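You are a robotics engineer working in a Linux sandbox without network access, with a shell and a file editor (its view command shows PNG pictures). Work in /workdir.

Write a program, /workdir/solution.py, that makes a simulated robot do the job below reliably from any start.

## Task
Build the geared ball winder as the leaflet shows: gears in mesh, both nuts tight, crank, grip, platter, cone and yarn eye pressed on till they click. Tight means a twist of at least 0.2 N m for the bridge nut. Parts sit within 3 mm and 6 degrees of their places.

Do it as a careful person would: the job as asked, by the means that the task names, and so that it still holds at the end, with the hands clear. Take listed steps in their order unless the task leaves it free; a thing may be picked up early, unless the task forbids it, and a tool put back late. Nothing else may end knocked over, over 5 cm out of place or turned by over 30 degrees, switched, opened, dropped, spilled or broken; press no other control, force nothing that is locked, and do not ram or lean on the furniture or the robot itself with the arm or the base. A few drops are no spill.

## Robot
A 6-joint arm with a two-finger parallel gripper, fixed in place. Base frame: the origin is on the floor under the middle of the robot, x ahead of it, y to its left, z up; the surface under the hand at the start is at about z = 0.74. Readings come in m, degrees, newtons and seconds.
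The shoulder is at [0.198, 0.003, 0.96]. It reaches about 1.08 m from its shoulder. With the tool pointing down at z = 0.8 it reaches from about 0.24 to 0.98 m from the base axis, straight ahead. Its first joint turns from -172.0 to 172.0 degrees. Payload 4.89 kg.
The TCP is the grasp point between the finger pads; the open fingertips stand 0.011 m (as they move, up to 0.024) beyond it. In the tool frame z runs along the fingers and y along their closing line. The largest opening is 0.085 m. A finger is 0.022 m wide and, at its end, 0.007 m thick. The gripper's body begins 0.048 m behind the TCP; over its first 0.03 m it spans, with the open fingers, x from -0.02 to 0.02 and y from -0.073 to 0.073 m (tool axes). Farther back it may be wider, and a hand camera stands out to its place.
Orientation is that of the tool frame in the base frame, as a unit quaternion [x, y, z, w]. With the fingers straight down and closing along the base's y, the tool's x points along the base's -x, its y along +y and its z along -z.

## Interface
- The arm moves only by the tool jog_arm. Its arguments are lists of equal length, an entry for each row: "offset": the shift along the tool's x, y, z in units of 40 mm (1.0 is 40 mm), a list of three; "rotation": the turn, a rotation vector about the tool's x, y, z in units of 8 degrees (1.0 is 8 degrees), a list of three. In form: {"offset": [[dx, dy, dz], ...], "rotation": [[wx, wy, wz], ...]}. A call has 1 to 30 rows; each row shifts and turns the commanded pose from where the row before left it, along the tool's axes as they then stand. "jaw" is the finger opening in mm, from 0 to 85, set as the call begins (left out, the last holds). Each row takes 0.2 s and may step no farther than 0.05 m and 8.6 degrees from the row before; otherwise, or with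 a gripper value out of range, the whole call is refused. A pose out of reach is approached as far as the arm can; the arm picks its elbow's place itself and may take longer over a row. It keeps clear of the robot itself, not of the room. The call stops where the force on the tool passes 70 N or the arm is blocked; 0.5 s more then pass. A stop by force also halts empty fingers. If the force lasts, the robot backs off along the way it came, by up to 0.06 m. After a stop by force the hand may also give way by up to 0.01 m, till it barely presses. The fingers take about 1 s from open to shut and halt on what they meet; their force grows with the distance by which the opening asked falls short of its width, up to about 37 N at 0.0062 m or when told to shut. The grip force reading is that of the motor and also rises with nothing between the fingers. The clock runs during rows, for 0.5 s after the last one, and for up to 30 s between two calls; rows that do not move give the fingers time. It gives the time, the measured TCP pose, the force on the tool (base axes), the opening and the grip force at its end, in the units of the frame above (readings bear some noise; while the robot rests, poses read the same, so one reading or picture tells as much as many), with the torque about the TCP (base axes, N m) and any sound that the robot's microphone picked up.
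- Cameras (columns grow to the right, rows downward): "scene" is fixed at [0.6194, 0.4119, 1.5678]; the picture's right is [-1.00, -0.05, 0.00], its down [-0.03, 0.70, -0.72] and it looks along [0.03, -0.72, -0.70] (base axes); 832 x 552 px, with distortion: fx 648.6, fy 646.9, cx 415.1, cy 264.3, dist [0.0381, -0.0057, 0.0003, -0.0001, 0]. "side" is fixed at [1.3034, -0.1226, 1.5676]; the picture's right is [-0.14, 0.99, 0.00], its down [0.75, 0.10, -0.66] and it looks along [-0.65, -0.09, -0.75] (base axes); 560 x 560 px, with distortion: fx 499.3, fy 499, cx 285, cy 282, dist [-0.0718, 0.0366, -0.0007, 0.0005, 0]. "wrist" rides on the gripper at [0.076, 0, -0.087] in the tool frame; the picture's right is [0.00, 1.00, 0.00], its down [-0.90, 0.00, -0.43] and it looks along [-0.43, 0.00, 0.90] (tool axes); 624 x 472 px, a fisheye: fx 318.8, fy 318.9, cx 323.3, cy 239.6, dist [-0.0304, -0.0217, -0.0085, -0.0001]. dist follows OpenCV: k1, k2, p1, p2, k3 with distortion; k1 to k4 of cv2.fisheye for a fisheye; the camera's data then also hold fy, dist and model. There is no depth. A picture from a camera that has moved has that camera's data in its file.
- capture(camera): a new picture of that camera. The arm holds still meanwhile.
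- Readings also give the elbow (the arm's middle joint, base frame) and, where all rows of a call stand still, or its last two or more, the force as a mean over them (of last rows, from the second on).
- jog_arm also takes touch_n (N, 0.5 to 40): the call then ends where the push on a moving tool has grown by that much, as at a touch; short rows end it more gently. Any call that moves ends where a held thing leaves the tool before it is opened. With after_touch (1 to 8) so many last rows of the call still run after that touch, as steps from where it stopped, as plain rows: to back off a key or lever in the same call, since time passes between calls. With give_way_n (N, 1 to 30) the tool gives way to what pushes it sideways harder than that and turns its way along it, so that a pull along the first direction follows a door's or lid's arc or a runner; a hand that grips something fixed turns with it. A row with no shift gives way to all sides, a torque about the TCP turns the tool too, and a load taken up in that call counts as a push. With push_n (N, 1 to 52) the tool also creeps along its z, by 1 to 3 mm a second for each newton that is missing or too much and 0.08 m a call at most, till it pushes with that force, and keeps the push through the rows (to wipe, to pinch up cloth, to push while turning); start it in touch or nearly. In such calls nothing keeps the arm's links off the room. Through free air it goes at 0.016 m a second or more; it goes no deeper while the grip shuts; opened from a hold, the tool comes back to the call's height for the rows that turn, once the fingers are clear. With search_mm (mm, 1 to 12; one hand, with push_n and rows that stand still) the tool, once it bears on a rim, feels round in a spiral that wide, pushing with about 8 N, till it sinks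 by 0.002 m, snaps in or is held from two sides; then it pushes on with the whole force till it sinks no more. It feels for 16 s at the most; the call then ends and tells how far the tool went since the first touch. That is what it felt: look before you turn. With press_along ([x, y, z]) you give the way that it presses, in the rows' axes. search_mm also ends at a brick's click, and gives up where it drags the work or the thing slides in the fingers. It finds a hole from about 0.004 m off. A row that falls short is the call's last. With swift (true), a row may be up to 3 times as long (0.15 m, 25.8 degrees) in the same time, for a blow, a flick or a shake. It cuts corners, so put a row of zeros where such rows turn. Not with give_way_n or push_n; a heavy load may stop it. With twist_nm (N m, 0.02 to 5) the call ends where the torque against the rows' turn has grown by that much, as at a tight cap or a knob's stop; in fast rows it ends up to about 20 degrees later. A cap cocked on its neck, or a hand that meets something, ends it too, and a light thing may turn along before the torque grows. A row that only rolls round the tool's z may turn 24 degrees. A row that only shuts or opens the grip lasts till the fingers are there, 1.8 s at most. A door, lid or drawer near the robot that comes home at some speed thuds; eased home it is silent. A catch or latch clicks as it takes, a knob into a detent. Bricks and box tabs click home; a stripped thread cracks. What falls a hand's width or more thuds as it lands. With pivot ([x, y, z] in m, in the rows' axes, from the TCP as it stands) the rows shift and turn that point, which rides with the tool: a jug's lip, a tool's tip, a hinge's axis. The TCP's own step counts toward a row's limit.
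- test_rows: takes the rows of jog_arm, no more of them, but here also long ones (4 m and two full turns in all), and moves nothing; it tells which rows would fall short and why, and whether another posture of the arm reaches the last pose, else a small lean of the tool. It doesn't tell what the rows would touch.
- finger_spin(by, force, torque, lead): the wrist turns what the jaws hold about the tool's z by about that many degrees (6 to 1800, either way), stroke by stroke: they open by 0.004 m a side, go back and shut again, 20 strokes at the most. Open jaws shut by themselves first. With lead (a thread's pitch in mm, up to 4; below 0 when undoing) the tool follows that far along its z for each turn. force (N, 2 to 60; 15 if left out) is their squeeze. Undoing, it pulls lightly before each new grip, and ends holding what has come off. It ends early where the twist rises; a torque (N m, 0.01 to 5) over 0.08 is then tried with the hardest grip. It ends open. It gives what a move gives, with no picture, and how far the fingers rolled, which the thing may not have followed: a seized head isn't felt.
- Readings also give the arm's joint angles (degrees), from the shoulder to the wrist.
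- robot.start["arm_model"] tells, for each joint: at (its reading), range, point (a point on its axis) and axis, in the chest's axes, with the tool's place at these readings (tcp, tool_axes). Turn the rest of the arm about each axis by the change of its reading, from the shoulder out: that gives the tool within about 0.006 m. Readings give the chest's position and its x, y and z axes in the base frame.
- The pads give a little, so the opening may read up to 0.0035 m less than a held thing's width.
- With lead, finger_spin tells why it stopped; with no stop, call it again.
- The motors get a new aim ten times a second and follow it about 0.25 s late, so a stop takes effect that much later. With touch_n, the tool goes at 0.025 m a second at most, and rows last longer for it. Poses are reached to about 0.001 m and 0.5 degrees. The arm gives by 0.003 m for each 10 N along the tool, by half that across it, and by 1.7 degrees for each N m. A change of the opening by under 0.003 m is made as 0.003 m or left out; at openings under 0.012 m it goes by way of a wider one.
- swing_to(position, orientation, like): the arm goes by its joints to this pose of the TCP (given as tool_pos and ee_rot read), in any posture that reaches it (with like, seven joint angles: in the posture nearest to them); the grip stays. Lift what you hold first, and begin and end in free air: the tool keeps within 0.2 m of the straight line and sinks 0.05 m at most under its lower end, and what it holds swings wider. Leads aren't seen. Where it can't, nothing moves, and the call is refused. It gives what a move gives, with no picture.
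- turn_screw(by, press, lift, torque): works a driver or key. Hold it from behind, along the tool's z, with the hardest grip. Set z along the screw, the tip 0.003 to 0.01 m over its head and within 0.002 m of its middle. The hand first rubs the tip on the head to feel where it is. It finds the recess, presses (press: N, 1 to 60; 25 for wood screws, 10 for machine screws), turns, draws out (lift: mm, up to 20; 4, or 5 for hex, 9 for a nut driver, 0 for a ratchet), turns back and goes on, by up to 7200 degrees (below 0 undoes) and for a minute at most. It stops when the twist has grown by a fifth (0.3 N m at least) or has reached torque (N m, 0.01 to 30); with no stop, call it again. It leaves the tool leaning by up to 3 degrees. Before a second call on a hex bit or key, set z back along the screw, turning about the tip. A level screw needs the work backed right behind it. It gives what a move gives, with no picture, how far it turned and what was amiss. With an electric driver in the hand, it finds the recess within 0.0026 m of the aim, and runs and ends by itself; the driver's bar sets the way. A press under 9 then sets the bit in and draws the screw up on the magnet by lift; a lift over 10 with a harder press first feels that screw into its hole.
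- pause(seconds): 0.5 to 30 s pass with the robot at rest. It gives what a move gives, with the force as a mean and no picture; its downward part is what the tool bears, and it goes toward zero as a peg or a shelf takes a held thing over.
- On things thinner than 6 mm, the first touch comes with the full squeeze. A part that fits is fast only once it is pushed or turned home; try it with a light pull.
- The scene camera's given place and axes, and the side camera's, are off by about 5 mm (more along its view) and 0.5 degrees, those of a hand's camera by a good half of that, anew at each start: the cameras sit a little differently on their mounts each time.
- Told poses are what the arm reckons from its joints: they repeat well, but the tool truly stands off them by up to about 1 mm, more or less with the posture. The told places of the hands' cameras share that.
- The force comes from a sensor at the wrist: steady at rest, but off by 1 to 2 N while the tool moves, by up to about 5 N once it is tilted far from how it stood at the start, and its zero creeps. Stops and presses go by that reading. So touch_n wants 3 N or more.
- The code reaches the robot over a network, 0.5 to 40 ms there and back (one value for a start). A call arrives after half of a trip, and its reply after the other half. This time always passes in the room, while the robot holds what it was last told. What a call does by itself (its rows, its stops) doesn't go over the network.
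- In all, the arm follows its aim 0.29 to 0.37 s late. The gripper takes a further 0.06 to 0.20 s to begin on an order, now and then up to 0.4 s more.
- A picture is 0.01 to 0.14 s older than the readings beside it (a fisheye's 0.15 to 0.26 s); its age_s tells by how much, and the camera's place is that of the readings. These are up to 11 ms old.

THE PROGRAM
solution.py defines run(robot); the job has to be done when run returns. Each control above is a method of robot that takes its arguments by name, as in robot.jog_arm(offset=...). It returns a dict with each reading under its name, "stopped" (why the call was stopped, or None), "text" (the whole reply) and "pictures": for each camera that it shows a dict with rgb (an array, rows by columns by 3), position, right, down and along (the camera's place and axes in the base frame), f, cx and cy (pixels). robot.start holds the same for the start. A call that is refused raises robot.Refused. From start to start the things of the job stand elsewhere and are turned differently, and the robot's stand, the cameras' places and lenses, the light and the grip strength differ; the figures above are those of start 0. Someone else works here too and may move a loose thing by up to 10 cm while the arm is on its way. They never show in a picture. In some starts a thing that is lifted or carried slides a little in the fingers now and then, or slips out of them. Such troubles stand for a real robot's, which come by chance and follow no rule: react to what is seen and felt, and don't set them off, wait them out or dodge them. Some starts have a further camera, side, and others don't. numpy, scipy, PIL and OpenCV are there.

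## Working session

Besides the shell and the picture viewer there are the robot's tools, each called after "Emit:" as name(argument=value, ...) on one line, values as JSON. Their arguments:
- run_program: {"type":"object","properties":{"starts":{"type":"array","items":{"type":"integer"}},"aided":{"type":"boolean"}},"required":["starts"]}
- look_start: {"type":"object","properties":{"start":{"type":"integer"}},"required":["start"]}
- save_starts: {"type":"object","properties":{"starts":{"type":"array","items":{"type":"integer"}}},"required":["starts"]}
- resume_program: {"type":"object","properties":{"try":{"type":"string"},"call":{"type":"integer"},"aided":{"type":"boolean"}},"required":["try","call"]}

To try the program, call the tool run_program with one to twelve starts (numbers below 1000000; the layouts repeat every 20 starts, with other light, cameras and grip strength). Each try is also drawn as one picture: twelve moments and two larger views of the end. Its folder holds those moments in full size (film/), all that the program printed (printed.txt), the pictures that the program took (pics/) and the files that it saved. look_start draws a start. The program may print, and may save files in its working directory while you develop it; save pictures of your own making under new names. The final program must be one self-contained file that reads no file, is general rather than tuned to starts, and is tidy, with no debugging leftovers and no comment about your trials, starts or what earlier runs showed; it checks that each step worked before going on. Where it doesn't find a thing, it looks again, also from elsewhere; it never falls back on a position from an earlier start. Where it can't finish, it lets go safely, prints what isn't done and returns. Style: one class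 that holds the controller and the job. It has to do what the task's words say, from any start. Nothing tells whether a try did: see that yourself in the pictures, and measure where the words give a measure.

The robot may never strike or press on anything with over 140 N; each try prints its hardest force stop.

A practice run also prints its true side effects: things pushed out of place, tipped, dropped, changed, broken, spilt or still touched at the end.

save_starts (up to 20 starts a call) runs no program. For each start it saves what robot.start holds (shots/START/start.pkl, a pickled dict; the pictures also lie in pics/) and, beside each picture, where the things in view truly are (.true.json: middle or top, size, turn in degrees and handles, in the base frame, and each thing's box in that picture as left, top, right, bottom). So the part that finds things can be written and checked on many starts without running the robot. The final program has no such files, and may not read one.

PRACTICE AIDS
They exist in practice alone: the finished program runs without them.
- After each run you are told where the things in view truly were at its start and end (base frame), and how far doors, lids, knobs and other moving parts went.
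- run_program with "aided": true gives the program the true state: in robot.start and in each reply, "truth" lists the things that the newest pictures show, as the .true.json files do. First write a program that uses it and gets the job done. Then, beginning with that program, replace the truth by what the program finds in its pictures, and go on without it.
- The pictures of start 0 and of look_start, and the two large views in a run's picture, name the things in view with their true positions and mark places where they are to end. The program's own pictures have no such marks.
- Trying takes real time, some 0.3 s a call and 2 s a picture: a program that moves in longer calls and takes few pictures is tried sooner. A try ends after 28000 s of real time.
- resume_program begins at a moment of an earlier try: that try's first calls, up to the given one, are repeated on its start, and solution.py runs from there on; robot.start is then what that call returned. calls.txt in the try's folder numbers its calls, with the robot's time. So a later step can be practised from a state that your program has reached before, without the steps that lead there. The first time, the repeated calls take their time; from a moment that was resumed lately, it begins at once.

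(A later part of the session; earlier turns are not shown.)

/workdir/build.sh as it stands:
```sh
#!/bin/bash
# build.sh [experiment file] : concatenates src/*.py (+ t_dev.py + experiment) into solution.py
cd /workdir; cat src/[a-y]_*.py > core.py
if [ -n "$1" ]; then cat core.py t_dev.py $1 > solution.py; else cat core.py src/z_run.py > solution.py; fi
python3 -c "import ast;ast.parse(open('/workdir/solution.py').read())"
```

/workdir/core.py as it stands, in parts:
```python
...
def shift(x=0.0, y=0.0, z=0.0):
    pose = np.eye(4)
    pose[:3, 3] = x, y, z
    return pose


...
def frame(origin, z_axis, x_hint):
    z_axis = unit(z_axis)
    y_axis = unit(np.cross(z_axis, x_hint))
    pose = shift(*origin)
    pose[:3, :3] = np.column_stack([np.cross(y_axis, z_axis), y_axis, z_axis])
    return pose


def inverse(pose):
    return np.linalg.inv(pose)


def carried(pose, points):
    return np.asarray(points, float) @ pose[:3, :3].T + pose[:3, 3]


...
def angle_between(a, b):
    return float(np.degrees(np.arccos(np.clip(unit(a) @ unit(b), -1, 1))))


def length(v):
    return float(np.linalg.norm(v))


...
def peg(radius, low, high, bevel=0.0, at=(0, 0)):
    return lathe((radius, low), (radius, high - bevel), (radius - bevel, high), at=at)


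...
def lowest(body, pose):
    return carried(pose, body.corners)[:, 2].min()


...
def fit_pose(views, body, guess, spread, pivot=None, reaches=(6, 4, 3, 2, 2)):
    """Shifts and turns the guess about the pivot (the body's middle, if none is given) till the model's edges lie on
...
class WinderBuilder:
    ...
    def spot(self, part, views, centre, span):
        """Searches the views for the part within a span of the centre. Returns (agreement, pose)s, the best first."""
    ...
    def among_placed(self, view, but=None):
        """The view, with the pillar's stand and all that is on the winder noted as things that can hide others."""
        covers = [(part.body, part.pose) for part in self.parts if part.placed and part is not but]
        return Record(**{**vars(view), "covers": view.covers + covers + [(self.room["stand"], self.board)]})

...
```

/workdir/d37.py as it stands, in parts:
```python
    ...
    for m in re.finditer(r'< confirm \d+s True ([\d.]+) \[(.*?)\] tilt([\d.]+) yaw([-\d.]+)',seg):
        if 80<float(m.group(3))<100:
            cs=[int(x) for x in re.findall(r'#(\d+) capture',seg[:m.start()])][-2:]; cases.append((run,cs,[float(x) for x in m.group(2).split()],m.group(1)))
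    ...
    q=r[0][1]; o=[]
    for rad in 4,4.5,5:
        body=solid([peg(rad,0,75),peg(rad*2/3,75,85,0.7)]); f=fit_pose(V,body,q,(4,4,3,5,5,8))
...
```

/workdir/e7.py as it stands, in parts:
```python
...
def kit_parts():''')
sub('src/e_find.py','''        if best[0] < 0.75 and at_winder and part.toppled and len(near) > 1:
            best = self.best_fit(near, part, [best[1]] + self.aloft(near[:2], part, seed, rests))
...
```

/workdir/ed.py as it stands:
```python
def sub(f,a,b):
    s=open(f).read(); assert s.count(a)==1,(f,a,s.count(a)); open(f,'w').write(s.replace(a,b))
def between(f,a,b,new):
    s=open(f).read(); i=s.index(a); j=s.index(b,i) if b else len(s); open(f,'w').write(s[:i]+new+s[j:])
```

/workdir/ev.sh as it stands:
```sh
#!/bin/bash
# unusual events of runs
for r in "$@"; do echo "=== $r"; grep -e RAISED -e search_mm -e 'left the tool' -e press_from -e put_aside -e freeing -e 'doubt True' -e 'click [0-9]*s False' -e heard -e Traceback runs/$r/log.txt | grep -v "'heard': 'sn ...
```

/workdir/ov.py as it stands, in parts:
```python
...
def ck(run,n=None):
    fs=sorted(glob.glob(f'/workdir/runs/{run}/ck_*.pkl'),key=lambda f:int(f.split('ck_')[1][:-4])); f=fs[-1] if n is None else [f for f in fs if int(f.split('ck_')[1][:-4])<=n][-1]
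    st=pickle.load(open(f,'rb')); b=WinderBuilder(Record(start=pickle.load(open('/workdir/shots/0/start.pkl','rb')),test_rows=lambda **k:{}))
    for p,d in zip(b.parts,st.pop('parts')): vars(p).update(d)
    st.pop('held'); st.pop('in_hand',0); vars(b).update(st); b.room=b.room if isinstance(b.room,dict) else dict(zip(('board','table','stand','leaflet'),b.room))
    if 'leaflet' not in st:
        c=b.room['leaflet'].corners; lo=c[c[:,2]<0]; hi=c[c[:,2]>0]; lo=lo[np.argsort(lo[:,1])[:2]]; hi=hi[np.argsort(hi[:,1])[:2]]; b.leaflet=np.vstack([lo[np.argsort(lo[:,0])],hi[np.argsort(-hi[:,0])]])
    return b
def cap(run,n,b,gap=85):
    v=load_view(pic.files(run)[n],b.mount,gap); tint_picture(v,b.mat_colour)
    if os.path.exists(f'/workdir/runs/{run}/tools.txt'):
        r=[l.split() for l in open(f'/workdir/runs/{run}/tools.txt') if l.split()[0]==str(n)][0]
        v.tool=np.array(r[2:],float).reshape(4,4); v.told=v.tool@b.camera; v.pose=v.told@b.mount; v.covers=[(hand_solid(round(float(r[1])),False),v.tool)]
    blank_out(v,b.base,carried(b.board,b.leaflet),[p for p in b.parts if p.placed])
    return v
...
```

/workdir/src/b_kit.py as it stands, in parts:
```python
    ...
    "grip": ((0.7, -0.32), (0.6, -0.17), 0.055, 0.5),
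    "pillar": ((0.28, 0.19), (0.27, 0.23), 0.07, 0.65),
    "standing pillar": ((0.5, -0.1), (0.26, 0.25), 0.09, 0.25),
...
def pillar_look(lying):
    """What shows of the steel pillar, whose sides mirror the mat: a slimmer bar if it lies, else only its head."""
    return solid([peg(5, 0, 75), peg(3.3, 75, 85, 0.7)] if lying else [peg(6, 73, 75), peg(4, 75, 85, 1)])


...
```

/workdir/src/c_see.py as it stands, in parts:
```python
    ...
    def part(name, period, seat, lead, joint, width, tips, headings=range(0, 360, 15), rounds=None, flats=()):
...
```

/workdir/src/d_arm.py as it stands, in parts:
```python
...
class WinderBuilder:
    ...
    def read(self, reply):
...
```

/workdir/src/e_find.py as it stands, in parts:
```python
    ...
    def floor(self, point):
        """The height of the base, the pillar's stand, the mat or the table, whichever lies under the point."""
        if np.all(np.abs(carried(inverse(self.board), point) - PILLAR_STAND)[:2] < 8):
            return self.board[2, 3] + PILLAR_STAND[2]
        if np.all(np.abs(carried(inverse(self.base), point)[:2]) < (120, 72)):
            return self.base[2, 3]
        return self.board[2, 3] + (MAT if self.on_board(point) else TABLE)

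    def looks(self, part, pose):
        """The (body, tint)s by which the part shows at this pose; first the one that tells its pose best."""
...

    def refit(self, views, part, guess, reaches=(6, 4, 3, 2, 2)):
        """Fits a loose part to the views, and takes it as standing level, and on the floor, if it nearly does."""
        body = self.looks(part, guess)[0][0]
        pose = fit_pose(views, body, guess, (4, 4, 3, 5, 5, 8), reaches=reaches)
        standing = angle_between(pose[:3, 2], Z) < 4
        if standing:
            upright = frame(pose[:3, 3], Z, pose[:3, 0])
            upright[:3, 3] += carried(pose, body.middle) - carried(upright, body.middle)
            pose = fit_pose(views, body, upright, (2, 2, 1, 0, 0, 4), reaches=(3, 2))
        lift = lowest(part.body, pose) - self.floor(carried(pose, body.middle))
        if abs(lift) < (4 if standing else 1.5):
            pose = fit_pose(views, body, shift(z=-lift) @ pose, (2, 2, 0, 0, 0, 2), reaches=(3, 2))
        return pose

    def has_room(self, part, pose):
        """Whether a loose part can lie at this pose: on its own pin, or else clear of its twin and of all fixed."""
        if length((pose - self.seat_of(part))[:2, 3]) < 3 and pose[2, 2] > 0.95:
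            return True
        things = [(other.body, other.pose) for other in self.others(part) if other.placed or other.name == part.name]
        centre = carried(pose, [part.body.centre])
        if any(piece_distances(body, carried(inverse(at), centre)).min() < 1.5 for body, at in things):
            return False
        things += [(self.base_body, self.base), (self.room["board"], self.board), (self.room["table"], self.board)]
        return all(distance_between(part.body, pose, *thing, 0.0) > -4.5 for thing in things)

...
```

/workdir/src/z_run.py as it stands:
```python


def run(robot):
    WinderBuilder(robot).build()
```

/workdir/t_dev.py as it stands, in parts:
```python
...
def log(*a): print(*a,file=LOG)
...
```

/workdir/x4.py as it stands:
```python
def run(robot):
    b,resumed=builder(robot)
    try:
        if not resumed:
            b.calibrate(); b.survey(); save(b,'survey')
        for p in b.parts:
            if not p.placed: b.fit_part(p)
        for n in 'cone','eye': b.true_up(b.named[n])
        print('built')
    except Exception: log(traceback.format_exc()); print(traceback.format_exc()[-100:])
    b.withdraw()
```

```bash
cd /workdir && cat > e10.py <<'E'
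from ed import *
sub('src/b_kit.py','"pillar": ((0.28, 0.19), (0.27, 0.23), 0.07, 0.65)','"pillar": ((0.28, 0.19), (0.2, 0.33), 0.07, 0.75)')
sub('src/b_kit.py','[peg(5, 0, 75), peg(3.3, 75, 85, 0.7)]','[peg(4.1, 0, 75), peg(2.8, 75, 85, 0.7)]')
between('src/e_find.py','    def refit(','    def has_room','''    def refit(self, views, part, guess, reaches=(6, 4, 3, 2, 2)):
        """Fits a loose part to the views, and takes it as level, and on the floor, if it nearly is."""
        body = self.looks(part, guess)[0][0]
        pose = fit_pose(views, body, guess, (4, 4, 3, 5, 5, 8), reaches=reaches)
        axes = [Z] + [pose[:3, 2] * (1, 1, 0)] * (part.name == "pillar")
        axis = next((axis for axis in axes if angle_between(pose[:3, 2], axis) < 4), None)
        if axis is not None:
            levelled = frame(pose[:3, 3], axis, pose[:3, 0])
            levelled[:3, 3] += carried(pose, body.middle) - carried(levelled, body.middle)
            pose = fit_pose(views, body, levelled, (2, 2, 1, 0, 0, 4), reaches=(3, 2))
        lift = lowest(part.body, pose) - self.floor(carried(pose, body.middle))
        if abs(lift) < (1.5 if axis is None else 4):
            pose = fit_pose(views, body, shift(z=-lift) @ pose, (2, 2, 0, 0, 0, 2), reaches=(3, 2))
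        return pose

''')
E
python3 e10.py; ./build.sh x4.py; sed -i "s/if 80<float(m.group(3))<100:/if 80<float(m.group(3))<100 and '031' not in run and 'start11' not in run:/; s/for rad in 4,4.5,5:/for rad in ():/" d37.py; OMP_NUM_THREADS=1 python3 d37.py
```

```text
034_start0 [1230, 1234] 0.59 0.71 2nd 0.71 [250.  32. -11.]
034_start0 [1249, 1253] 0.61 0.73 2nd 0.73 [250.  33. -15.]
034_start12 [1042, 1046] 0.61 0.68 2nd 0.67 [231.  26. -15.]
034_start12 [1114, 1118] 0.78 0.16 2nd 0.15 [  -4. -150.   22.]
034_start5 [965, 969] 0.53 0.74 2nd 0.74 [201. -49. -15.]
034_start7 [624, 628] 0.74 0.72 2nd 0.72 [248. -15.  -8.]
034_start12 [1098, 1102] - 0.53 2nd 0.53 [109. -97.  -1.]
```

```bash
cd /workdir && cat > e11.py <<'E'
from ed import *
sub('src/e_find.py','''        axes = [Z] + [pose[:3, 2] * (1, 1, 0)] * (part.name == "pillar")
        axis = next((axis for axis in axes if angle_between(pose[:3, 2], axis) < 4), None)
        if axis is not None:
''','''        axis, leeway = (pose[:3, 2] * (1, 1, 0), 8) if part.name == "pillar" and pose[2, 2] < 0.9 else (Z, 4)
        is_level = angle_between(pose[:3, 2], axis) < leeway
        if is_level:
''')
sub('src/e_find.py','(1.5 if axis is None else 4)','(leeway if is_level else 1.5)')
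E
python3 e11.py; ./build.sh x4.py; OMP_NUM_THREADS=1 python3 d37.py & OMP_NUM_THREADS=1 python3 d20.py 032_start{0..20} 2>&1 | tail -3; wait; ls runs | grep '^03[24]' | tr '\n' ' '
```

```text
    L=open(f'runs/{run}/log.txt').read(); only=[a for a in sys.argv[1:] if a[0]!='0']
      ~~~~^^^^^^^^^^^^^^^^^^^^^^^
FileNotFoundError: [Errno 2] No such file or directory: 'runs/032_start0/log.txt'
034_start0 [1230, 1234] 0.59 0.68 2nd 0.68 [250.  33. -15.]
034_start0 [1249, 1253] 0.61 0.73 2nd 0.73 [250.  33. -15.]
034_start12 [1042, 1046] 0.61 0.68 2nd 0.67 [231.  26. -15.]
034_start12 [1114, 1118] 0.78 0.16 2nd 0.15 [  -4. -150.   22.]
034_start5 [965, 969] 0.53 0.74 2nd 0.74 [201. -49. -15.]
034_start7 [624, 628] 0.74 0.67 2nd 0.66 [248. -14. -15.]
034_start12 [1098, 1102] - 0.53 2nd 0.53 [109. -97.  -1.]
032_start1 032_start13 032_start15 032_start19 032_start2 032_start3 032_start4 032_start6 032_start8 032_start9 034_start0 034_start10 034_start11 034_start12 034_start14 034_start16 034_start5 034_start7 
```

```bash
cd /workdir && cat > d38.py <<'E'
"""replays the first confirm after each drop and compares with the log"""
exec(open('/workdir/ov.py').read())
for run in sys.argv[1:]:
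    L=open(f'runs/{run}/log.txt').read()
    for m in re.finditer(r'!! DROP (.*) at \[(.*)\]',L):
        seg=L[m.start():]; c0=re.search(r'< confirm \d+s \w+ ([\d.]+) \[(.*?)\] tilt([\d.]+)',seg)
        if not c0: continue
        cs=[int(x) for x in re.findall(r'#(\d+) capture',seg[:c0.start()])][-2:]; b=ck(run,cs[0]); p=next(q for q in b.parts if q.name==m.group(1) and not q.placed); p.toppled=True
        V=[b.among_placed(cap(run,n,b)) for n in cs]; c=carried(b.base,[float(x) for x in m.group(2).split()]); t=time.time()
        p.pose=None; r=b.spot(p,V,c,(130,130)); old=float(c0.group(1)); at=np.array(c0.group(2).split(),float)
        s,d=(r[0][0],length(carried(inverse(b.base),r[0][1][:3,3])-at)) if r else (0,99)
        print('DIFF' if (abs(s-old)>0.1 or d>4) and max(s,old)>0.45 else 'same',run,p.name,cs,f'{time.time()-t:.0f}s old {old} t{c0.group(3)} new {s:.2f} t{angle_between(r[0][1][:3,2],Z) if r else 0:.0f} d{d:.0f}',at.round(),flush=True)
E
export OMP_NUM_THREADS=1; (timeout 570 python3 d38.py 032_start{1,13,15,19,2} > o1.txt 2>&1 & timeout 570 python3 d38.py 032_start{3,4,6,8,9} > o2.txt 2>&1; wait); cat o1.txt o2.txt | grep -c same; cat o1.txt o2.txt | grep -v same
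```

```text
31
DIFF 032_start2 grip [615, 619] 1s old 0.76 t0.0 new 0.90 t0 d2 [-28.  -7.  12.]
DIFF 032_start2 eye [820, 824] 24s old 0.34 t11.7 new 0.78 t133 d7 [130. -41.  -4.]
DIFF 032_start4 eye [713, 717] 3s old 0.47 t0.0 new 0.93 t179 d14 [178. -53.  -1.]
```

```bash
cd /workdir && ./build.sh x4.py && awk 'length>120' src/*.py
```

```text
(no output)
```

Emit:
run_program(starts=[200,201,202,203,204,205,206,207,208,209,210,211])

```text
start 200: the program ran to its end; ended at 1449 s after 717 calls; force stops 0; side effects: none; picture: runs/035_start200/film.png
truly, at the start (base frame, m): large gear middle [0.892, -0.159, 0.766], turned -42.0 degrees; middle gear middle [0.781, -0.138, 0.754], turned -135.0 degrees; small gear middle [0.841, -0.012, 0.766], turned -158.0 degrees; gear bridge middle [0.958, -0.074, 0.76], turned -135.0 degrees; bridge spacer middle [0.718, -0.12, 0.755], turned 67.0 degrees; bridge spacer middle [0.622, -0.213, 0.755], turned 172.0 degrees; guide pillar middle [0.442, -0.647, 0.792], turned -135.0 degrees; bridge nut middle [0.535, -0.23, 0.756], turned 94.0 degrees; bridge nut middle [0.809, -0.212, 0.756], turned 43.0 degrees; winder crank middle [0.397, -0.616, 0.761], turned 25.0 degrees; crank grip middle [0.45, -0.523, 0.76], turned 41.0 degrees; cone platter middle [0.537, -0.596, 0.758], turned 121.0 degrees; winding cone middle [0.242, -0.705, 0.759], turned 40.0 degrees; yarn eye middle [0.409, -0.403, 0.756], turned -113.0 degrees; cream napkin middle [0.414, -0.826, 0.762], its own corners [[0.521, -0.834, 0.741], [0.408, -0.893, 0.741], [0.343, -0.919, 0.741], [0.431, -0.766, 0.785]], 24% lying open
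truly, at the end (base frame, m): large gear middle [0.721, -0.276, 0.789], turned -52.0 degrees; middle gear middle [0.672, -0.325, 0.777], turned -101.0 degrees; small gear middle [0.642, -0.355, 0.789], turned 163.0 degrees; gear bridge middle [0.673, -0.326, 0.787], turned -135.0 degrees; bridge spacer middle [0.632, -0.286, 0.776], turned 50.0 degrees; bridge spacer middle [0.712, -0.364, 0.776], turned 157.0 degrees; guide pillar middle [0.569, -0.353, 0.795], turned -111.0 degrees; bridge nut middle [0.712, -0.364, 0.799], turned 74.0 degrees; bridge nut middle [0.633, -0.285, 0.799], turned 13.0 degrees; winder crank middle [0.738, -0.259, 0.81], turned -135.0 degrees; crank grip middle [0.758, -0.239, 0.827], turned 132.0 degrees; cone platter middle [0.642, -0.355, 0.808], turned 138.0 degrees; winding cone middle [0.64, -0.358, 0.846], turned -135.0 degrees; yarn eye middle [0.569, -0.353, 0.845], turned 45.0 degrees; cream napkin middle [0.414, -0.826, 0.762], its own corners [[0.521, -0.834, 0.741], [0.408, -0.893, 0.741], [0.343, -0.919, 0.741], [0.431, -0.766, 0.785]], 24% lying open
built

start 201: the program ran to its end; ended at 1426 s after 680 calls; force stops 0; side effects: none; picture: runs/035_start201/film.png
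truly, at the start (base frame, m): large gear middle [0.826, -0.131, 0.766], turned -35.0 degrees; middle gear middle [0.628, -0.008, 0.754], turned 129.0 degrees; small gear middle [0.729, 0.011, 0.766], turned 175.0 degrees; gear bridge middle [0.887, -0.003, 0.76], turned -135.0 degrees; bridge spacer middle [0.514, -0.194, 0.755], turned -100.0 degrees; bridge spacer middle [0.583, -0.041, 0.755], turned 71.0 degrees; guide pillar middle [0.371, -0.576, 0.792], turned -135.0 degrees; bridge nut middle [0.52, -0.128, 0.756], turned 169.0 degrees; bridge nut middle [0.685, -0.111, 0.756], turned -56.0 degrees; winder crank middle [0.375, -0.316, 0.761], turned -67.0 degrees; crank grip middle [0.383, -0.467, 0.76], turned -91.0 degrees; cone platter middle [0.499, -0.442, 0.758], turned -135.0 degrees; winding cone middle [0.292, -0.486, 0.769], turned -30.0 degrees; yarn eye middle [0.305, -0.346, 0.756], turned -146.0 degrees
truly, at the end (base frame, m): large gear middle [0.651, -0.205, 0.789], turned -39.0 degrees; middle gear middle [0.602, -0.255, 0.777], turned 146.0 degrees; small gear middle [0.571, -0.285, 0.789], turned 166.0 degrees; gear bridge middle [0.602, -0.254, 0.787], turned -135.0 degrees; bridge spacer middle [0.642, -0.294, 0.776], turned -112.0 degrees; bridge spacer middle [0.562, -0.215, 0.776], turned 53.0 degrees; guide pillar middle [0.497, -0.282, 0.795], turned -104.0 degrees; bridge nut middle [0.641, -0.294, 0.799], turned 128.0 degrees; bridge nut middle [0.562, -0.215, 0.799], turned -136.0 degrees; winder crank middle [0.668, -0.189, 0.81], turned -135.0 degrees; crank grip middle [0.688, -0.169, 0.827], turned 176.0 degrees; cone platter middle [0.571, -0.285, 0.808], turned -119.0 degrees; winding cone middle [0.569, -0.287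, 0.846], turned -135.0 degrees; yarn eye middle [0.497, -0.282, 0.845], turned 44.0 degrees
built

start 202: the program ran to its end; ended at 1199 s after 578 calls; force stops 0; side effects: none; picture: runs/035_start202/film.png
truly, at the start (base frame, m): large gear middle [0.82, -0.321, 0.766], turned 146.0 degrees; middle gear middle [0.67, -0.26, 0.754], turned -158.0 degrees; small gear middle [0.775, -0.126, 0.766], turned 21.0 degrees; gear bridge middle [0.888, -0.215, 0.76], turned -135.0 degrees; bridge spacer middle [0.639, -0.583, 0.755], turned -66.0 degrees; bridge spacer middle [0.59, -0.261, 0.755], turned -132.0 degrees; guide pillar middle [0.372, -0.788, 0.792], turned -135.0 degrees; bridge nut middle [0.523, -0.356, 0.756], turned 1.0 degrees; bridge nut middle [0.439, -0.445, 0.756], turned -135.0 degrees; winder crank middle [0.353, -0.531, 0.761], turned -68.0 degrees; crank grip middle [0.479, -0.634, 0.76], turned 0.0 degrees; cone platter middle [0.248, -0.61, 0.758], turned 137.0 degrees; winding cone middle [0.388, -0.617, 0.77], turned 69.0 degrees; yarn eye middle [0.476, -0.752, 0.756], turned 137.0 degrees; ball winder kit board middle [0.576, -0.428, 0.753], turned -135.0 degrees; ball winder base middle [0.608, -0.459, 0.777], turned -135.0 degrees
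truly, at the end (base frame, m): large gear middle [0.651, -0.417, 0.789], turned 141.0 degrees; middle gear middle [0.601, -0.466, 0.777], turned -124.0 degrees; small gear middle [0.572, -0.497, 0.789], turned -15.0 degrees; gear bridge middle [0.602, -0.466, 0.787], turned -135.0 degrees; bridge spacer middle [0.642, -0.506, 0.776], turned -67.0 degrees; bridge spacer middle [0.562, -0.426, 0.776], turned -134.0 degrees; guide pillar middle [0.498, -0.494, 0.795], turned -123.0 degrees; bridge nut middle [0.562, -0.426, 0.799], turned -58.0 degrees; bridge nut middle [0.641, -0.506, 0.799], turned -170.0 degrees; winder crank middle [0.668, -0.401, 0.81], turned -135.0 degrees; crank grip middle [0.688, -0.381, 0.827], turned 45.0 degrees; cone platter middle [0.572, -0.497, 0.808], turned 154.0 degrees; winding cone middle [0.57, -0.499, 0.846], turned -135.0 degrees; yarn eye middle [0.498, -0.494, 0.845], turned 46.0 degrees; ball winder kit board middle [0.577, -0.428, 0.753], turned -135.0 degrees; ball winder base middle [0.609, -0.459, 0.777], turned -135.0 degrees
built

start 203: the program ran to its end; ended at 1324 s after 877 calls; force stops 0; side effects: none; picture: runs/035_start203/film.png
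truly, at the start (base frame, m): large gear middle [0.618, -0.021, 0.766], turned 58.0 degrees; middle gear middle [0.64, -0.138, 0.754], turned -135.0 degrees; small gear middle [0.728, -0.2, 0.766], turned 38.0 degrees; gear bridge middle [0.817, -0.074, 0.76], turned -135.0 degrees; bridge spacer middle [0.519, -0.196, 0.755], turned -73.0 degrees; bridge spacer middle [0.498, -0.121, 0.755], turned -71.0 degrees; guide pillar middle [0.301, -0.647, 0.792], turned -135.0 degrees; bridge nut middle [0.411, -0.278, 0.756], turned -153.0 degrees; bridge nut middle [0.465, -0.18, 0.756], turned -49.0 degrees; winder crank middle [0.211, -0.486, 0.761], turned 105.0 degrees; crank grip middle [0.172, -0.552, 0.76], turned -87.0 degrees; cone platter middle [0.343, -0.464, 0.758], turned -57.0 degrees; winding cone middle [0.426, -0.751, 0.761], turned -103.0 degrees; yarn eye middle [0.295, -0.398, 0.756], turned 141.0 degrees; ball winder kit board middle [0.506, -0.286, 0.753], turned -135.0 degrees; ball winder base middle [0.538, -0.318, 0.777], turned -135.0 degrees
truly, at the end (base frame, m): large gear middle [0.58, -0.276, 0.789], turned 33.0 degrees; middle gear middle [0.531, -0.325, 0.777], turned -101.0 degrees; small gear middle [0.501, -0.355, 0.789], turned 15.0 degrees; gear bridge middle [0.531, -0.325, 0.787], turned -135.0 degrees; bridge spacer middle [0.571, -0.364, 0.776], turned -91.0 degrees; bridge spacer middle [0.491, -0.285, 0.776], turned -87.0 degrees; guide pillar middle [0.427, -0.352, 0.795], turned -121.0 degrees; bridge nut middle [0.57, -0.364, 0.799], turned 162.0 degrees; bridge nut middle [0.491, -0.285, 0.799], turned -78.0 degrees; winder crank middle [0.596, -0.259, 0.81], turned -135.0 degrees; crank grip middle [0.616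, -0.239, 0.827], turned 26.0 degrees; cone platter middle [0.501, -0.355, 0.808], turned -27.0 degrees; winding cone middle [0.499, -0.357, 0.846], turned -135.0 degrees; yarn eye middle [0.427, -0.352, 0.845], turned 45.0 degrees; ball winder kit board middle [0.506, -0.286, 0.753], turned -135.0 degrees; ball winder base middle [0.538, -0.318, 0.777], turned -135.0 degrees
built

start 204: the program ran to its end; ended at 1250 s after 594 calls; force stops 0; side effects: none; picture: runs/035_start204/film.png
truly, at the start (base frame, m): large gear middle [0.81, -0.13, 0.766], turned -135.0 degrees; middle gear middle [0.678, -0.024, 0.754], turned 81.0 degrees; small gear middle [0.73, 0.033, 0.766], turned 54.0 degrees; gear bridge middle [0.887, -0.003, 0.76], turned -135.0 degrees; bridge spacer middle [0.652, -0.353, 0.755], turned -117.0 degrees; bridge spacer middle [0.583, -0.114, 0.755], turned 50.0 degrees; guide pillar middle [0.371, -0.576, 0.792], turned -135.0 degrees; bridge nut middle [0.723, -0.279, 0.756], turned 24.0 degrees; bridge nut middle [0.459, -0.191, 0.756], turned 105.0 degrees; winder crank middle [0.326, -0.338, 0.761], turned 60.0 degrees; crank grip middle [0.321, -0.458, 0.76], turned -110.0 degrees; cone platter middle [0.463, -0.432, 0.758], turned 16.0 degrees; winding cone middle [0.263, -0.409, 0.77], turned 56.0 degrees; yarn eye middle [0.402, -0.346, 0.756], turned -179.0 degrees; ball winder kit board middle [0.576, -0.215, 0.753], turned -135.0 degrees; ball winder base middle [0.608, -0.247, 0.777], turned -135.0 degrees
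truly, at the end (base frame, m): large gear middle [0.651, -0.206, 0.789], turned -147.0 degrees; middle gear middle [0.601, -0.255, 0.777], turned 101.0 degrees; small gear middle [0.571, -0.285, 0.789], turned 15.0 degrees; gear bridge middle [0.602, -0.254, 0.787], turned -135.0 degrees; bridge spacer middle [0.562, -0.215, 0.776], turned -101.0 degrees; bridge spacer middle [0.641, -0.294, 0.776], turned 36.0 degrees; guide pillar middle [0.497, -0.283, 0.795], turned -115.0 degrees; bridge nut middle [0.562, -0.215, 0.799], turned 13.0 degrees; bridge nut middle [0.641, -0.294, 0.799], turned 73.0 degrees; winder crank middle [0.668, -0.189, 0.81], turned -135.0 degrees; crank grip middle [0.688, -0.169, 0.827], turned 179.0 degrees; cone platter middle [0.571, -0.285, 0.808], turned 31.0 degrees; winding cone middle [0.569, -0.287, 0.846], turned -135.0 degrees; yarn eye middle [0.497, -0.283, 0.845], turned 45.0 degrees; ball winder kit board middle [0.577, -0.215, 0.753], turned -135.0 degrees; ball winder base middle [0.608, -0.248, 0.777], turned -135.0 degrees
built

start 205: the program ran to its end; ended at 1286 s after 631 calls; force stops 0; side effects: none; picture: runs/035_start205/film.png
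truly, at the start (base frame, m): large gear middle [0.81, -0.13, 0.766], turned -135.0 degrees; middle gear middle [0.693, -0.046, 0.754], turned 145.0 degrees; small gear middle [0.644, 0.042, 0.766], turned 37.0 degrees; gear bridge middle [0.887, -0.003, 0.76], turned -135.0 degrees; bridge spacer middle [0.722, -0.114, 0.755], turned 152.0 degrees; bridge spacer middle [0.638, -0.075, 0.755], turned 53.0 degrees; guide pillar middle [0.371, -0.576, 0.792], turned -135.0 degrees; bridge nut middle [0.622, -0.029, 0.756], turned 165.0 degrees; bridge nut middle [0.489, -0.204, 0.756], turned 159.0 degrees; winder crank middle [0.323, -0.501, 0.761], turned -79.0 degrees; crank grip middle [0.535, -0.524, 0.754], turned 4.0 degrees; cone platter middle [0.347, -0.305, 0.758], turned -50.0 degrees; winding cone middle [0.47, -0.46, 0.769], turned -46.0 degrees; yarn eye middle [0.249, -0.445, 0.756], turned -71.0 degrees; ball winder kit board middle [0.576, -0.215, 0.753], turned -135.0 degrees; ball winder base middle [0.608, -0.247, 0.777], turned -135.0 degrees
truly, at the end (base frame, m): large gear middle [0.65, -0.205, 0.789], turned -147.0 degrees; middle gear middle [0.601, -0.255, 0.777], turned 169.0 degrees; small gear middle [0.571, -0.285, 0.789], turned 15.0 degrees; gear bridge middle [0.601, -0.254, 0.787], turned -135.0 degrees; bridge spacer middle [0.562, -0.215, 0.776], turned 143.0 degrees; bridge spacer middle [0.642, -0.294, 0.776], turned 37.0 degrees; guide pillar middle [0.497, -0.283, 0.795], turned -105.0 degrees; bridge nut middle [0.562, -0.215, 0.799], turned 127.0 degrees; bridge nut middle [0.641, -0.294, 0.799], turned 133.0 degrees; winder crank middle [0.667, -0.188, 0.81], turned -135.0 degrees; crank grip middle [0.687, -0.168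, 0.827], turned 110.0 degrees; cone platter middle [0.571, -0.285, 0.808], turned -32.0 degrees; winding cone middle [0.569, -0.287, 0.846], turned -135.0 degrees; yarn eye middle [0.497, -0.283, 0.845], turned 45.0 degrees; ball winder kit board middle [0.576, -0.216, 0.753], turned -135.0 degrees; ball winder base middle [0.608, -0.247, 0.777], turned -135.0 degrees
built

start 206: the program ran to its end; ended at 1295 s after 602 calls; force stops 0; side effects: none; picture: runs/035_start206/film.png
truly, at the start (base frame, m): large gear middle [0.725, -0.19, 0.766], turned 43.0 degrees; middle gear middle [0.608, -0.105, 0.754], turned -133.0 degrees; small gear middle [0.63, -0.028, 0.766], turned 59.0 degrees; gear bridge middle [0.817, -0.074, 0.76], turned -135.0 degrees; bridge spacer middle [0.502, -0.208, 0.755], turned 142.0 degrees; bridge spacer middle [0.647, -0.36, 0.755], turned 151.0 degrees; guide pillar middle [0.301, -0.647, 0.792], turned -135.0 degrees; bridge nut middle [0.433, -0.253, 0.756], turned 78.0 degrees; bridge nut middle [0.364, -0.267, 0.756], turned -125.0 degrees; winder crank middle [0.262, -0.498, 0.761], turned 112.0 degrees; crank grip middle [0.269, -0.609, 0.76], turned -153.0 degrees; cone platter middle [0.428, -0.513, 0.758], turned -135.0 degrees; winding cone middle [0.329, -0.563, 0.77], turned -152.0 degrees; yarn eye middle [0.175, -0.544, 0.756], turned -36.0 degrees; ball winder base middle [0.537, -0.318, 0.777], turned -135.0 degrees; ball winder kit board middle [0.506, -0.286, 0.753], turned -135.0 degrees
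truly, at the end (base frame, m): large gear middle [0.58, -0.277, 0.789], turned 21.0 degrees; middle gear middle [0.531, -0.325, 0.777], turned -101.0 degrees; small gear middle [0.501, -0.356, 0.789], turned 15.0 degrees; gear bridge middle [0.531, -0.325, 0.787], turned -135.0 degrees; bridge spacer middle [0.492, -0.286, 0.776], turned 128.0 degrees; bridge spacer middle [0.571, -0.365, 0.776], turned 150.0 degrees; guide pillar middle [0.427, -0.353, 0.795], turned -120.0 degrees; bridge nut middle [0.491, -0.286, 0.799], turned 42.0 degrees; bridge nut middle [0.57, -0.365, 0.799], turned -164.0 degrees; winder crank middle [0.597, -0.26, 0.81], turned -135.0 degrees; crank grip middle [0.617, -0.24, 0.827], turned 72.0 degrees; cone platter middle [0.501, -0.356, 0.808], turned -119.0 degrees; winding cone middle [0.499, -0.358, 0.846], turned -136.0 degrees; yarn eye middle [0.427, -0.353, 0.845], turned 46.0 degrees; ball winder base middle [0.538, -0.318, 0.777], turned -135.0 degrees; ball winder kit board middle [0.506, -0.286, 0.753], turned -135.0 degrees
built

start 207: the program ran to its end; ended at 1223 s after 585 calls; force stops 0; side effects: none; picture: runs/035_start207/film.png
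truly, at the start (base frame, m): large gear middle [0.739, -0.201, 0.766], turned -135.0 degrees; middle gear middle [0.658, -0.143, 0.754], turned 149.0 degrees; small gear middle [0.631, -0.04, 0.766], turned -158.0 degrees; gear bridge middle [0.817, -0.074, 0.76], turned -135.0 degrees; bridge spacer middle [0.373, -0.246, 0.755], turned -125.0 degrees; bridge spacer middle [0.481, -0.191, 0.755], turned -135.0 degrees; guide pillar middle [0.301, -0.647, 0.792], turned -135.0 degrees; bridge nut middle [0.441, -0.212, 0.756], turned 71.0 degrees; bridge nut middle [0.521, -0.114, 0.756], turned 49.0 degrees; winder crank middle [0.344, -0.472, 0.761], turned -120.0 degrees; crank grip middle [0.251, -0.354, 0.76], turned 130.0 degrees; cone platter middle [0.39, -0.6, 0.758], turned 70.0 degrees; winding cone middle [0.291, -0.536, 0.77], turned 135.0 degrees; yarn eye middle [0.25, -0.628, 0.756], turned 106.0 degrees; ball winder base middle [0.538, -0.318, 0.777], turned -135.0 degrees; ball winder kit board middle [0.506, -0.286, 0.753], turned -135.0 degrees
truly, at the end (base frame, m): large gear middle [0.58, -0.276, 0.789], turned -135.0 degrees; middle gear middle [0.531, -0.325, 0.777], turned -169.0 degrees; small gear middle [0.501, -0.355, 0.789], turned 165.0 degrees; gear bridge middle [0.531, -0.326, 0.787], turned -135.0 degrees; bridge spacer middle [0.492, -0.286, 0.776], turned -124.0 degrees; bridge spacer middle [0.571, -0.365, 0.776], turned -148.0 degrees; guide pillar middle [0.427, -0.353, 0.795], turned -118.0 degrees; bridge nut middle [0.491, -0.285, 0.799], turned 37.0 degrees; bridge nut middle [0.571, -0.364, 0.799], turned -18.0 degrees; winder crank middle [0.597, -0.26, 0.81], turned -136.0 degrees; crank grip middle [0.617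, -0.24, 0.827], turned 139.0 degrees; cone platter middle [0.501, -0.355, 0.808], turned 100.0 degrees; winding cone middle [0.499, -0.357, 0.846], turned -135.0 degrees; yarn eye middle [0.427, -0.353, 0.845], turned 46.0 degrees; ball winder base middle [0.538, -0.318, 0.777], turned -135.0 degrees; ball winder kit board middle [0.506, -0.286, 0.753], turned -135.0 degrees
built

start 208: the program ran to its end; ended at 1301 s after 606 calls; force stops 0; side effects: none; picture: runs/035_start208/film.png
truly, at the start (base frame, m): large gear middle [0.916, -0.237, 0.766], turned -135.0 degrees; middle gear middle [0.811, -0.148, 0.754], turned -173.0 degrees; small gear middle [0.853, -0.021, 0.766], turned 110.0 degrees; gear bridge middle [0.993, -0.11, 0.76], turned -135.0 degrees; bridge spacer middle [0.641, -0.258, 0.755], turned 132.0 degrees; bridge spacer middle [0.618, -0.233, 0.755], turned -118.0 degrees; guide pillar middle [0.477, -0.682, 0.792], turned -135.0 degrees; bridge nut middle [0.605, -0.314, 0.756], turned -130.0 degrees; bridge nut middle [0.549, -0.321, 0.756], turned 118.0 degrees; winder crank middle [0.518, -0.472, 0.761], turned 94.0 degrees; crank grip middle [0.408, -0.42, 0.76], turned 149.0 degrees; cone platter middle [0.535, -0.602, 0.758], turned -59.0 degrees; winding cone middle [0.408, -0.737, 0.759], turned -59.0 degrees; yarn eye middle [0.354, -0.549, 0.756], turned 66.0 degrees
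truly, at the end (base frame, m): large gear middle [0.757, -0.311, 0.789], turned -135.0 degrees; middle gear middle [0.708, -0.361, 0.777], turned -145.0 degrees; small gear middle [0.678, -0.391, 0.789], turned 74.0 degrees; gear bridge middle [0.708, -0.361, 0.787], turned -135.0 degrees; bridge spacer middle [0.669, -0.32, 0.776], turned 128.0 degrees; bridge spacer middle [0.747, -0.401, 0.776], turned -133.0 degrees; guide pillar middle [0.603, -0.389, 0.795], turned -115.0 degrees; bridge nut middle [0.668, -0.321, 0.799], turned -138.0 degrees; bridge nut middle [0.747, -0.4, 0.799], turned 103.0 degrees; winder crank middle [0.774, -0.295, 0.81], turned -135.0 degrees; crank grip middle [0.794, -0.274, 0.827], turned -175.0 degrees; cone platter middle [0.678, -0.391, 0.808], turned -43.0 degrees; winding cone middle [0.676, -0.393, 0.846], turned -136.0 degrees; yarn eye middle [0.603, -0.389, 0.845], turned 44.0 degrees
built

start 209: the program ran to its end; ended at 1365 s after 664 calls; force stops 0; side effects: none; picture: runs/035_start209/film.png
truly, at the start (base frame, m): large gear middle [0.808, -0.24, 0.766], turned 132.0 degrees; middle gear middle [0.711, -0.209, 0.754], turned -135.0 degrees; small gear middle [0.816, -0.055, 0.766], turned 58.0 degrees; gear bridge middle [0.887, -0.145, 0.76], turned -135.0 degrees; bridge spacer middle [0.66, -0.489, 0.755], turned 124.0 degrees; bridge spacer middle [0.629, -0.206, 0.755], turned -20.0 degrees; guide pillar middle [0.371, -0.718, 0.792], turned -135.0 degrees; bridge nut middle [0.573, -0.231, 0.756], turned 75.0 degrees; bridge nut middle [0.425, -0.347, 0.756], turned -157.0 degrees; winder crank middle [0.311, -0.444, 0.761], turned 167.0 degrees; crank grip middle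 [0.282, -0.531, 0.76], turned 105.0 degrees; cone platter middle [0.442, -0.644, 0.758], turned 111.0 degrees; winding cone middle [0.236, -0.733, 0.761], turned -97.0 degrees; yarn eye middle [0.38, -0.537, 0.756], turned 10.0 degrees; ball winder kit board middle [0.576, -0.357, 0.753], turned -135.0 degrees; ball winder base middle [0.608, -0.389, 0.777], turned -135.0 degrees
truly, at the end (base frame, m): large gear middle [0.651, -0.347, 0.789], turned 117.0 degrees; middle gear middle [0.602, -0.396, 0.777], turned -103.0 degrees; small gear middle [0.572, -0.426, 0.789], turned 16.0 degrees; gear bridge middle [0.602, -0.396, 0.787], turned -135.0 degrees; bridge spacer middle [0.562, -0.356, 0.776], turned 126.0 degrees; bridge spacer middle [0.642, -0.436, 0.776], turned -34.0 degrees; guide pillar middle [0.497, -0.424, 0.795], turned -121.0 degrees; bridge nut middle [0.562, -0.356, 0.799], turned 15.0 degrees; bridge nut middle [0.641, -0.436, 0.799], turned 164.0 degrees; winder crank middle [0.668, -0.33, 0.81], turned -136.0 degrees; crank grip middle [0.688, -0.311, 0.827], turned 132.0 degrees; cone platter middle [0.572, -0.426, 0.808], turned 130.0 degrees; winding cone middle [0.57, -0.428, 0.846], turned -135.0 degrees; yarn eye middle [0.497, -0.424, 0.845], turned 45.0 degrees; ball winder kit board middle [0.576, -0.357, 0.753], turned -135.0 degrees; ball winder base middle [0.608, -0.389, 0.777], turned -135.0 degrees
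built

start 210: the program ran to its end; ended at 1279 s after 618 calls; force stops 0; side effects: none; picture: runs/035_start210/film.png
truly, at the start (base frame, m): large gear middle [0.774, -0.237, 0.766], turned -135.0 degrees; middle gear middle [0.675, -0.173, 0.754], turned -135.0 degrees; small gear middle [0.702, -0.037, 0.766], turned -57.0 degrees; gear bridge middle [0.852, -0.109, 0.76], turned -135.0 degrees; bridge spacer middle [0.43, -0.297, 0.755], turned 74.0 degrees; bridge spacer middle [0.484, -0.273, 0.755], turned -80.0 degrees; guide pillar middle [0.336, -0.682, 0.792], turned -135.0 degrees; bridge nut middle [0.448, -0.24, 0.756], turned -17.0 degrees; bridge nut middle [0.542, -0.234, 0.756], turned 89.0 degrees; winder crank middle [0.243, -0.663, 0.759], turned -179.0 degrees; crank grip middle [0.332, -0.548, 0.76], turned -73.0 degrees; cone platter middle [0.429, -0.644, 0.758], turned 86.0 degrees; winding cone middle [0.388, -0.809, 0.759], turned 114.0 degrees; yarn eye middle [0.24, -0.548, 0.756], turned 148.0 degrees; ball winder kit board middle [0.541, -0.322, 0.753], turned -135.0 degrees; ball winder base middle [0.573, -0.353, 0.777], turned -135.0 degrees
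truly, at the end (base frame, m): large gear middle [0.616, -0.311, 0.789], turned -134.0 degrees; middle gear middle [0.566, -0.36, 0.777], turned -101.0 degrees; small gear middle [0.536, -0.391, 0.789], turned -104.0 degrees; gear bridge middle [0.566, -0.36, 0.787], turned -135.0 degrees; bridge spacer middle [0.607, -0.4, 0.776], turned 73.0 degrees; bridge spacer middle [0.527, -0.321, 0.776], turned -79.0 degrees; guide pillar middle [0.463, -0.388, 0.795], turned -122.0 degrees; bridge nut middle [0.527, -0.321, 0.799], turned -75.0 degrees; bridge nut middle [0.606, -0.4, 0.799], turned 41.0 degrees; winder crank middle [0.632, -0.295, 0.81], turned -135.0 degrees; crank grip middle [0.652, -0.275, 0.827], turned 165.0 degrees; cone platter middle [0.536, -0.391, 0.808], turned 115.0 degrees; winding cone middle [0.534, -0.393, 0.846], turned -135.0 degrees; yarn eye middle [0.463, -0.388, 0.845], turned 46.0 degrees; ball winder kit board middle [0.541, -0.322, 0.753], turned -135.0 degrees; ball winder base middle [0.573, -0.353, 0.777], turned -135.0 degrees
built

start 211: the program ran to its end; ended at 1266 s after 591 calls; force stops 0; side effects: none; picture: runs/035_start211/film.png
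truly, at the start (base frame, m): large gear middle [0.739, -0.272, 0.766], turned -135.0 degrees; middle gear middle [0.64, -0.209, 0.754], turned -135.0 degrees; small gear middle [0.69, -0.154, 0.766], turned -108.0 degrees; gear bridge middle [0.817, -0.145, 0.76], turned -135.0 degrees; bridge spacer middle [0.436, -0.294, 0.755], turned 58.0 degrees; bridge spacer middle [0.569, -0.182, 0.755], turned -64.0 degrees; guide pillar middle [0.301, -0.718, 0.792], turned -135.0 degrees; bridge nut middle [0.392, -0.344, 0.756], turned -1.0 degrees; bridge nut middle [0.352, -0.39, 0.756], turned -7.0 degrees; winder crank middle [0.161, -0.62, 0.761], turned 24.0 degrees; crank grip middle [0.256, -0.635, 0.76], turned -161.0 degrees; cone platter middle [0.203, -0.507, 0.758], turned 46.0 degrees; winding cone middle [0.367, -0.556, 0.769], turned -19.0 degrees; yarn eye middle [0.32, -0.771, 0.756], turned 120.0 degrees; ball winder kit board middle [0.506, -0.357, 0.753], turned -135.0 degrees; ball winder base middle [0.537, -0.389, 0.777], turned -135.0 degrees
truly, at the end (base frame, m): large gear middle [0.58, -0.347, 0.789], turned -161.0 degrees; middle gear middle [0.531, -0.396, 0.777], turned -100.0 degrees; small gear middle [0.501, -0.426, 0.789], turned -136.0 degrees; gear bridge middle [0.531, -0.396, 0.787], turned -135.0 degrees; bridge spacer middle [0.571, -0.436, 0.776], turned 55.0 degrees; bridge spacer middle [0.492, -0.357, 0.776], turned -80.0 degrees; guide pillar middle [0.427, -0.424, 0.795], turned -120.0 degrees; bridge nut middle [0.57, -0.436, 0.799], turned -48.0 degrees; bridge nut middle [0.491, -0.356, 0.799], turned -49.0 degrees; winder crank middle [0.597, -0.331, 0.81], turned -137.0 degrees; crank grip middle [0.618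, -0.311, 0.827], turned 63.0 degrees; cone platter middle [0.501, -0.426, 0.808], turned 74.0 degrees; winding cone middle [0.499, -0.428, 0.846], turned -135.0 degrees; yarn eye middle [0.427, -0.424, 0.845], turned 46.0 degrees; ball winder kit board middle [0.506, -0.357, 0.753], turned -135.0 degrees; ball winder base middle [0.538, -0.389, 0.777], turned -135.0 degrees
built
```

```bash
cd /workdir; N=5 W=130 ./ev.sh $(ls runs | grep ^035); ls runs/035_start200 | grep -v ck_
```

```text
=== 035_start200
  #219 t350 jog_ar4 {'touch_n': 8} p[  40.3 -163.8   27.8] F[-0.1 -0.1  0.1] g0.0 stopped in row 4: the held thing left the tool; 
< check_hand RAISED RuntimeError('the nut slipped out of the fingers') []
< close_on RAISED RuntimeError('the fingers met something on their way to the crank') ['0.75']
> freeing crank
< freeing 6s w17 o33 lean 0 cost 5.7 [203.48 -32.77 -20.95] tilt0.0 yaw99.3 
=== 035_start201
  #206 t333 jog_ar30  p[-312.5   52.6   70.3] F[0.6 0.  0.4] g0.0 stopped in row 9: the held thing left the tool; the commanded po
< hover RAISED RuntimeError('the arm was stopped on its way (stopped in row 9: the held thing left the tool; the commanded pose is
> freeing bridge
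< freeing 0s None 
  #302 t654 jog_ar23  p[-149.3  -42.1   60.9] F[-0.1 -0.2  0.1] g0.0 stopped in row 5: the held thing left the tool; the commanded
=== 035_start202
=== 035_start203
< close_on RAISED RuntimeError('the small gear is not where it was') ['0.03']
> freeing cone
< freeing 5s w46 o62 lean 0 cost 5.0 [  75.69 -111.2     2.22] tilt90.4 yaw2.2 
=== 035_start204
< close_on RAISED RuntimeError('the large gear is not where it was') ['0.15']
  #223 t358 jog_ar7 {'push_n': 9, , 'search_mm': 3} p[ 8.9 29.8 36.2] F[0.8 0.8 5.4] g54.1 stopped in row 7: it sank and bears aga
=== 035_start205
< close_on RAISED RuntimeError('the nut is not where it was') ['0.02']
> freeing grip
< freeing 6s w38 o54 lean 12 cost 9.2 [221.19  -8.56  -2.51] tilt101.8 yaw-174.2 
=== 035_start206
< close_on RAISED RuntimeError('the crank is not where it was') ['0.15']
=== 035_start207
=== 035_start208
> freeing cone
< freeing 3s w46 o62 lean 0 cost 5.0 [279.83  31.77   6.61] tilt104.1 yaw-65.5 
=== 035_start209
< close_on RAISED RuntimeError('the small gear is not where it was') ['0.15']
< hover RAISED RuntimeError('there is no room for the hand at the place of the middle gear') []
< hover RAISED RuntimeError('there is no room for the hand at the place of the middle gear') []
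> put_aside
< put_aside 6s  
=== 035_start210
> freeing cone
< freeing 2s w46 o62 lean 0 cost 5.0 [204.15  32.66   5.95] tilt102.0 yaw-171.2 
=== 035_start211
< close_on RAISED RuntimeError('the large gear is not where it was') ['0.03']
aim.txt
calls.txt
film
film.png
log.txt
pics
printed.txt
solution.py
tools.txt
```

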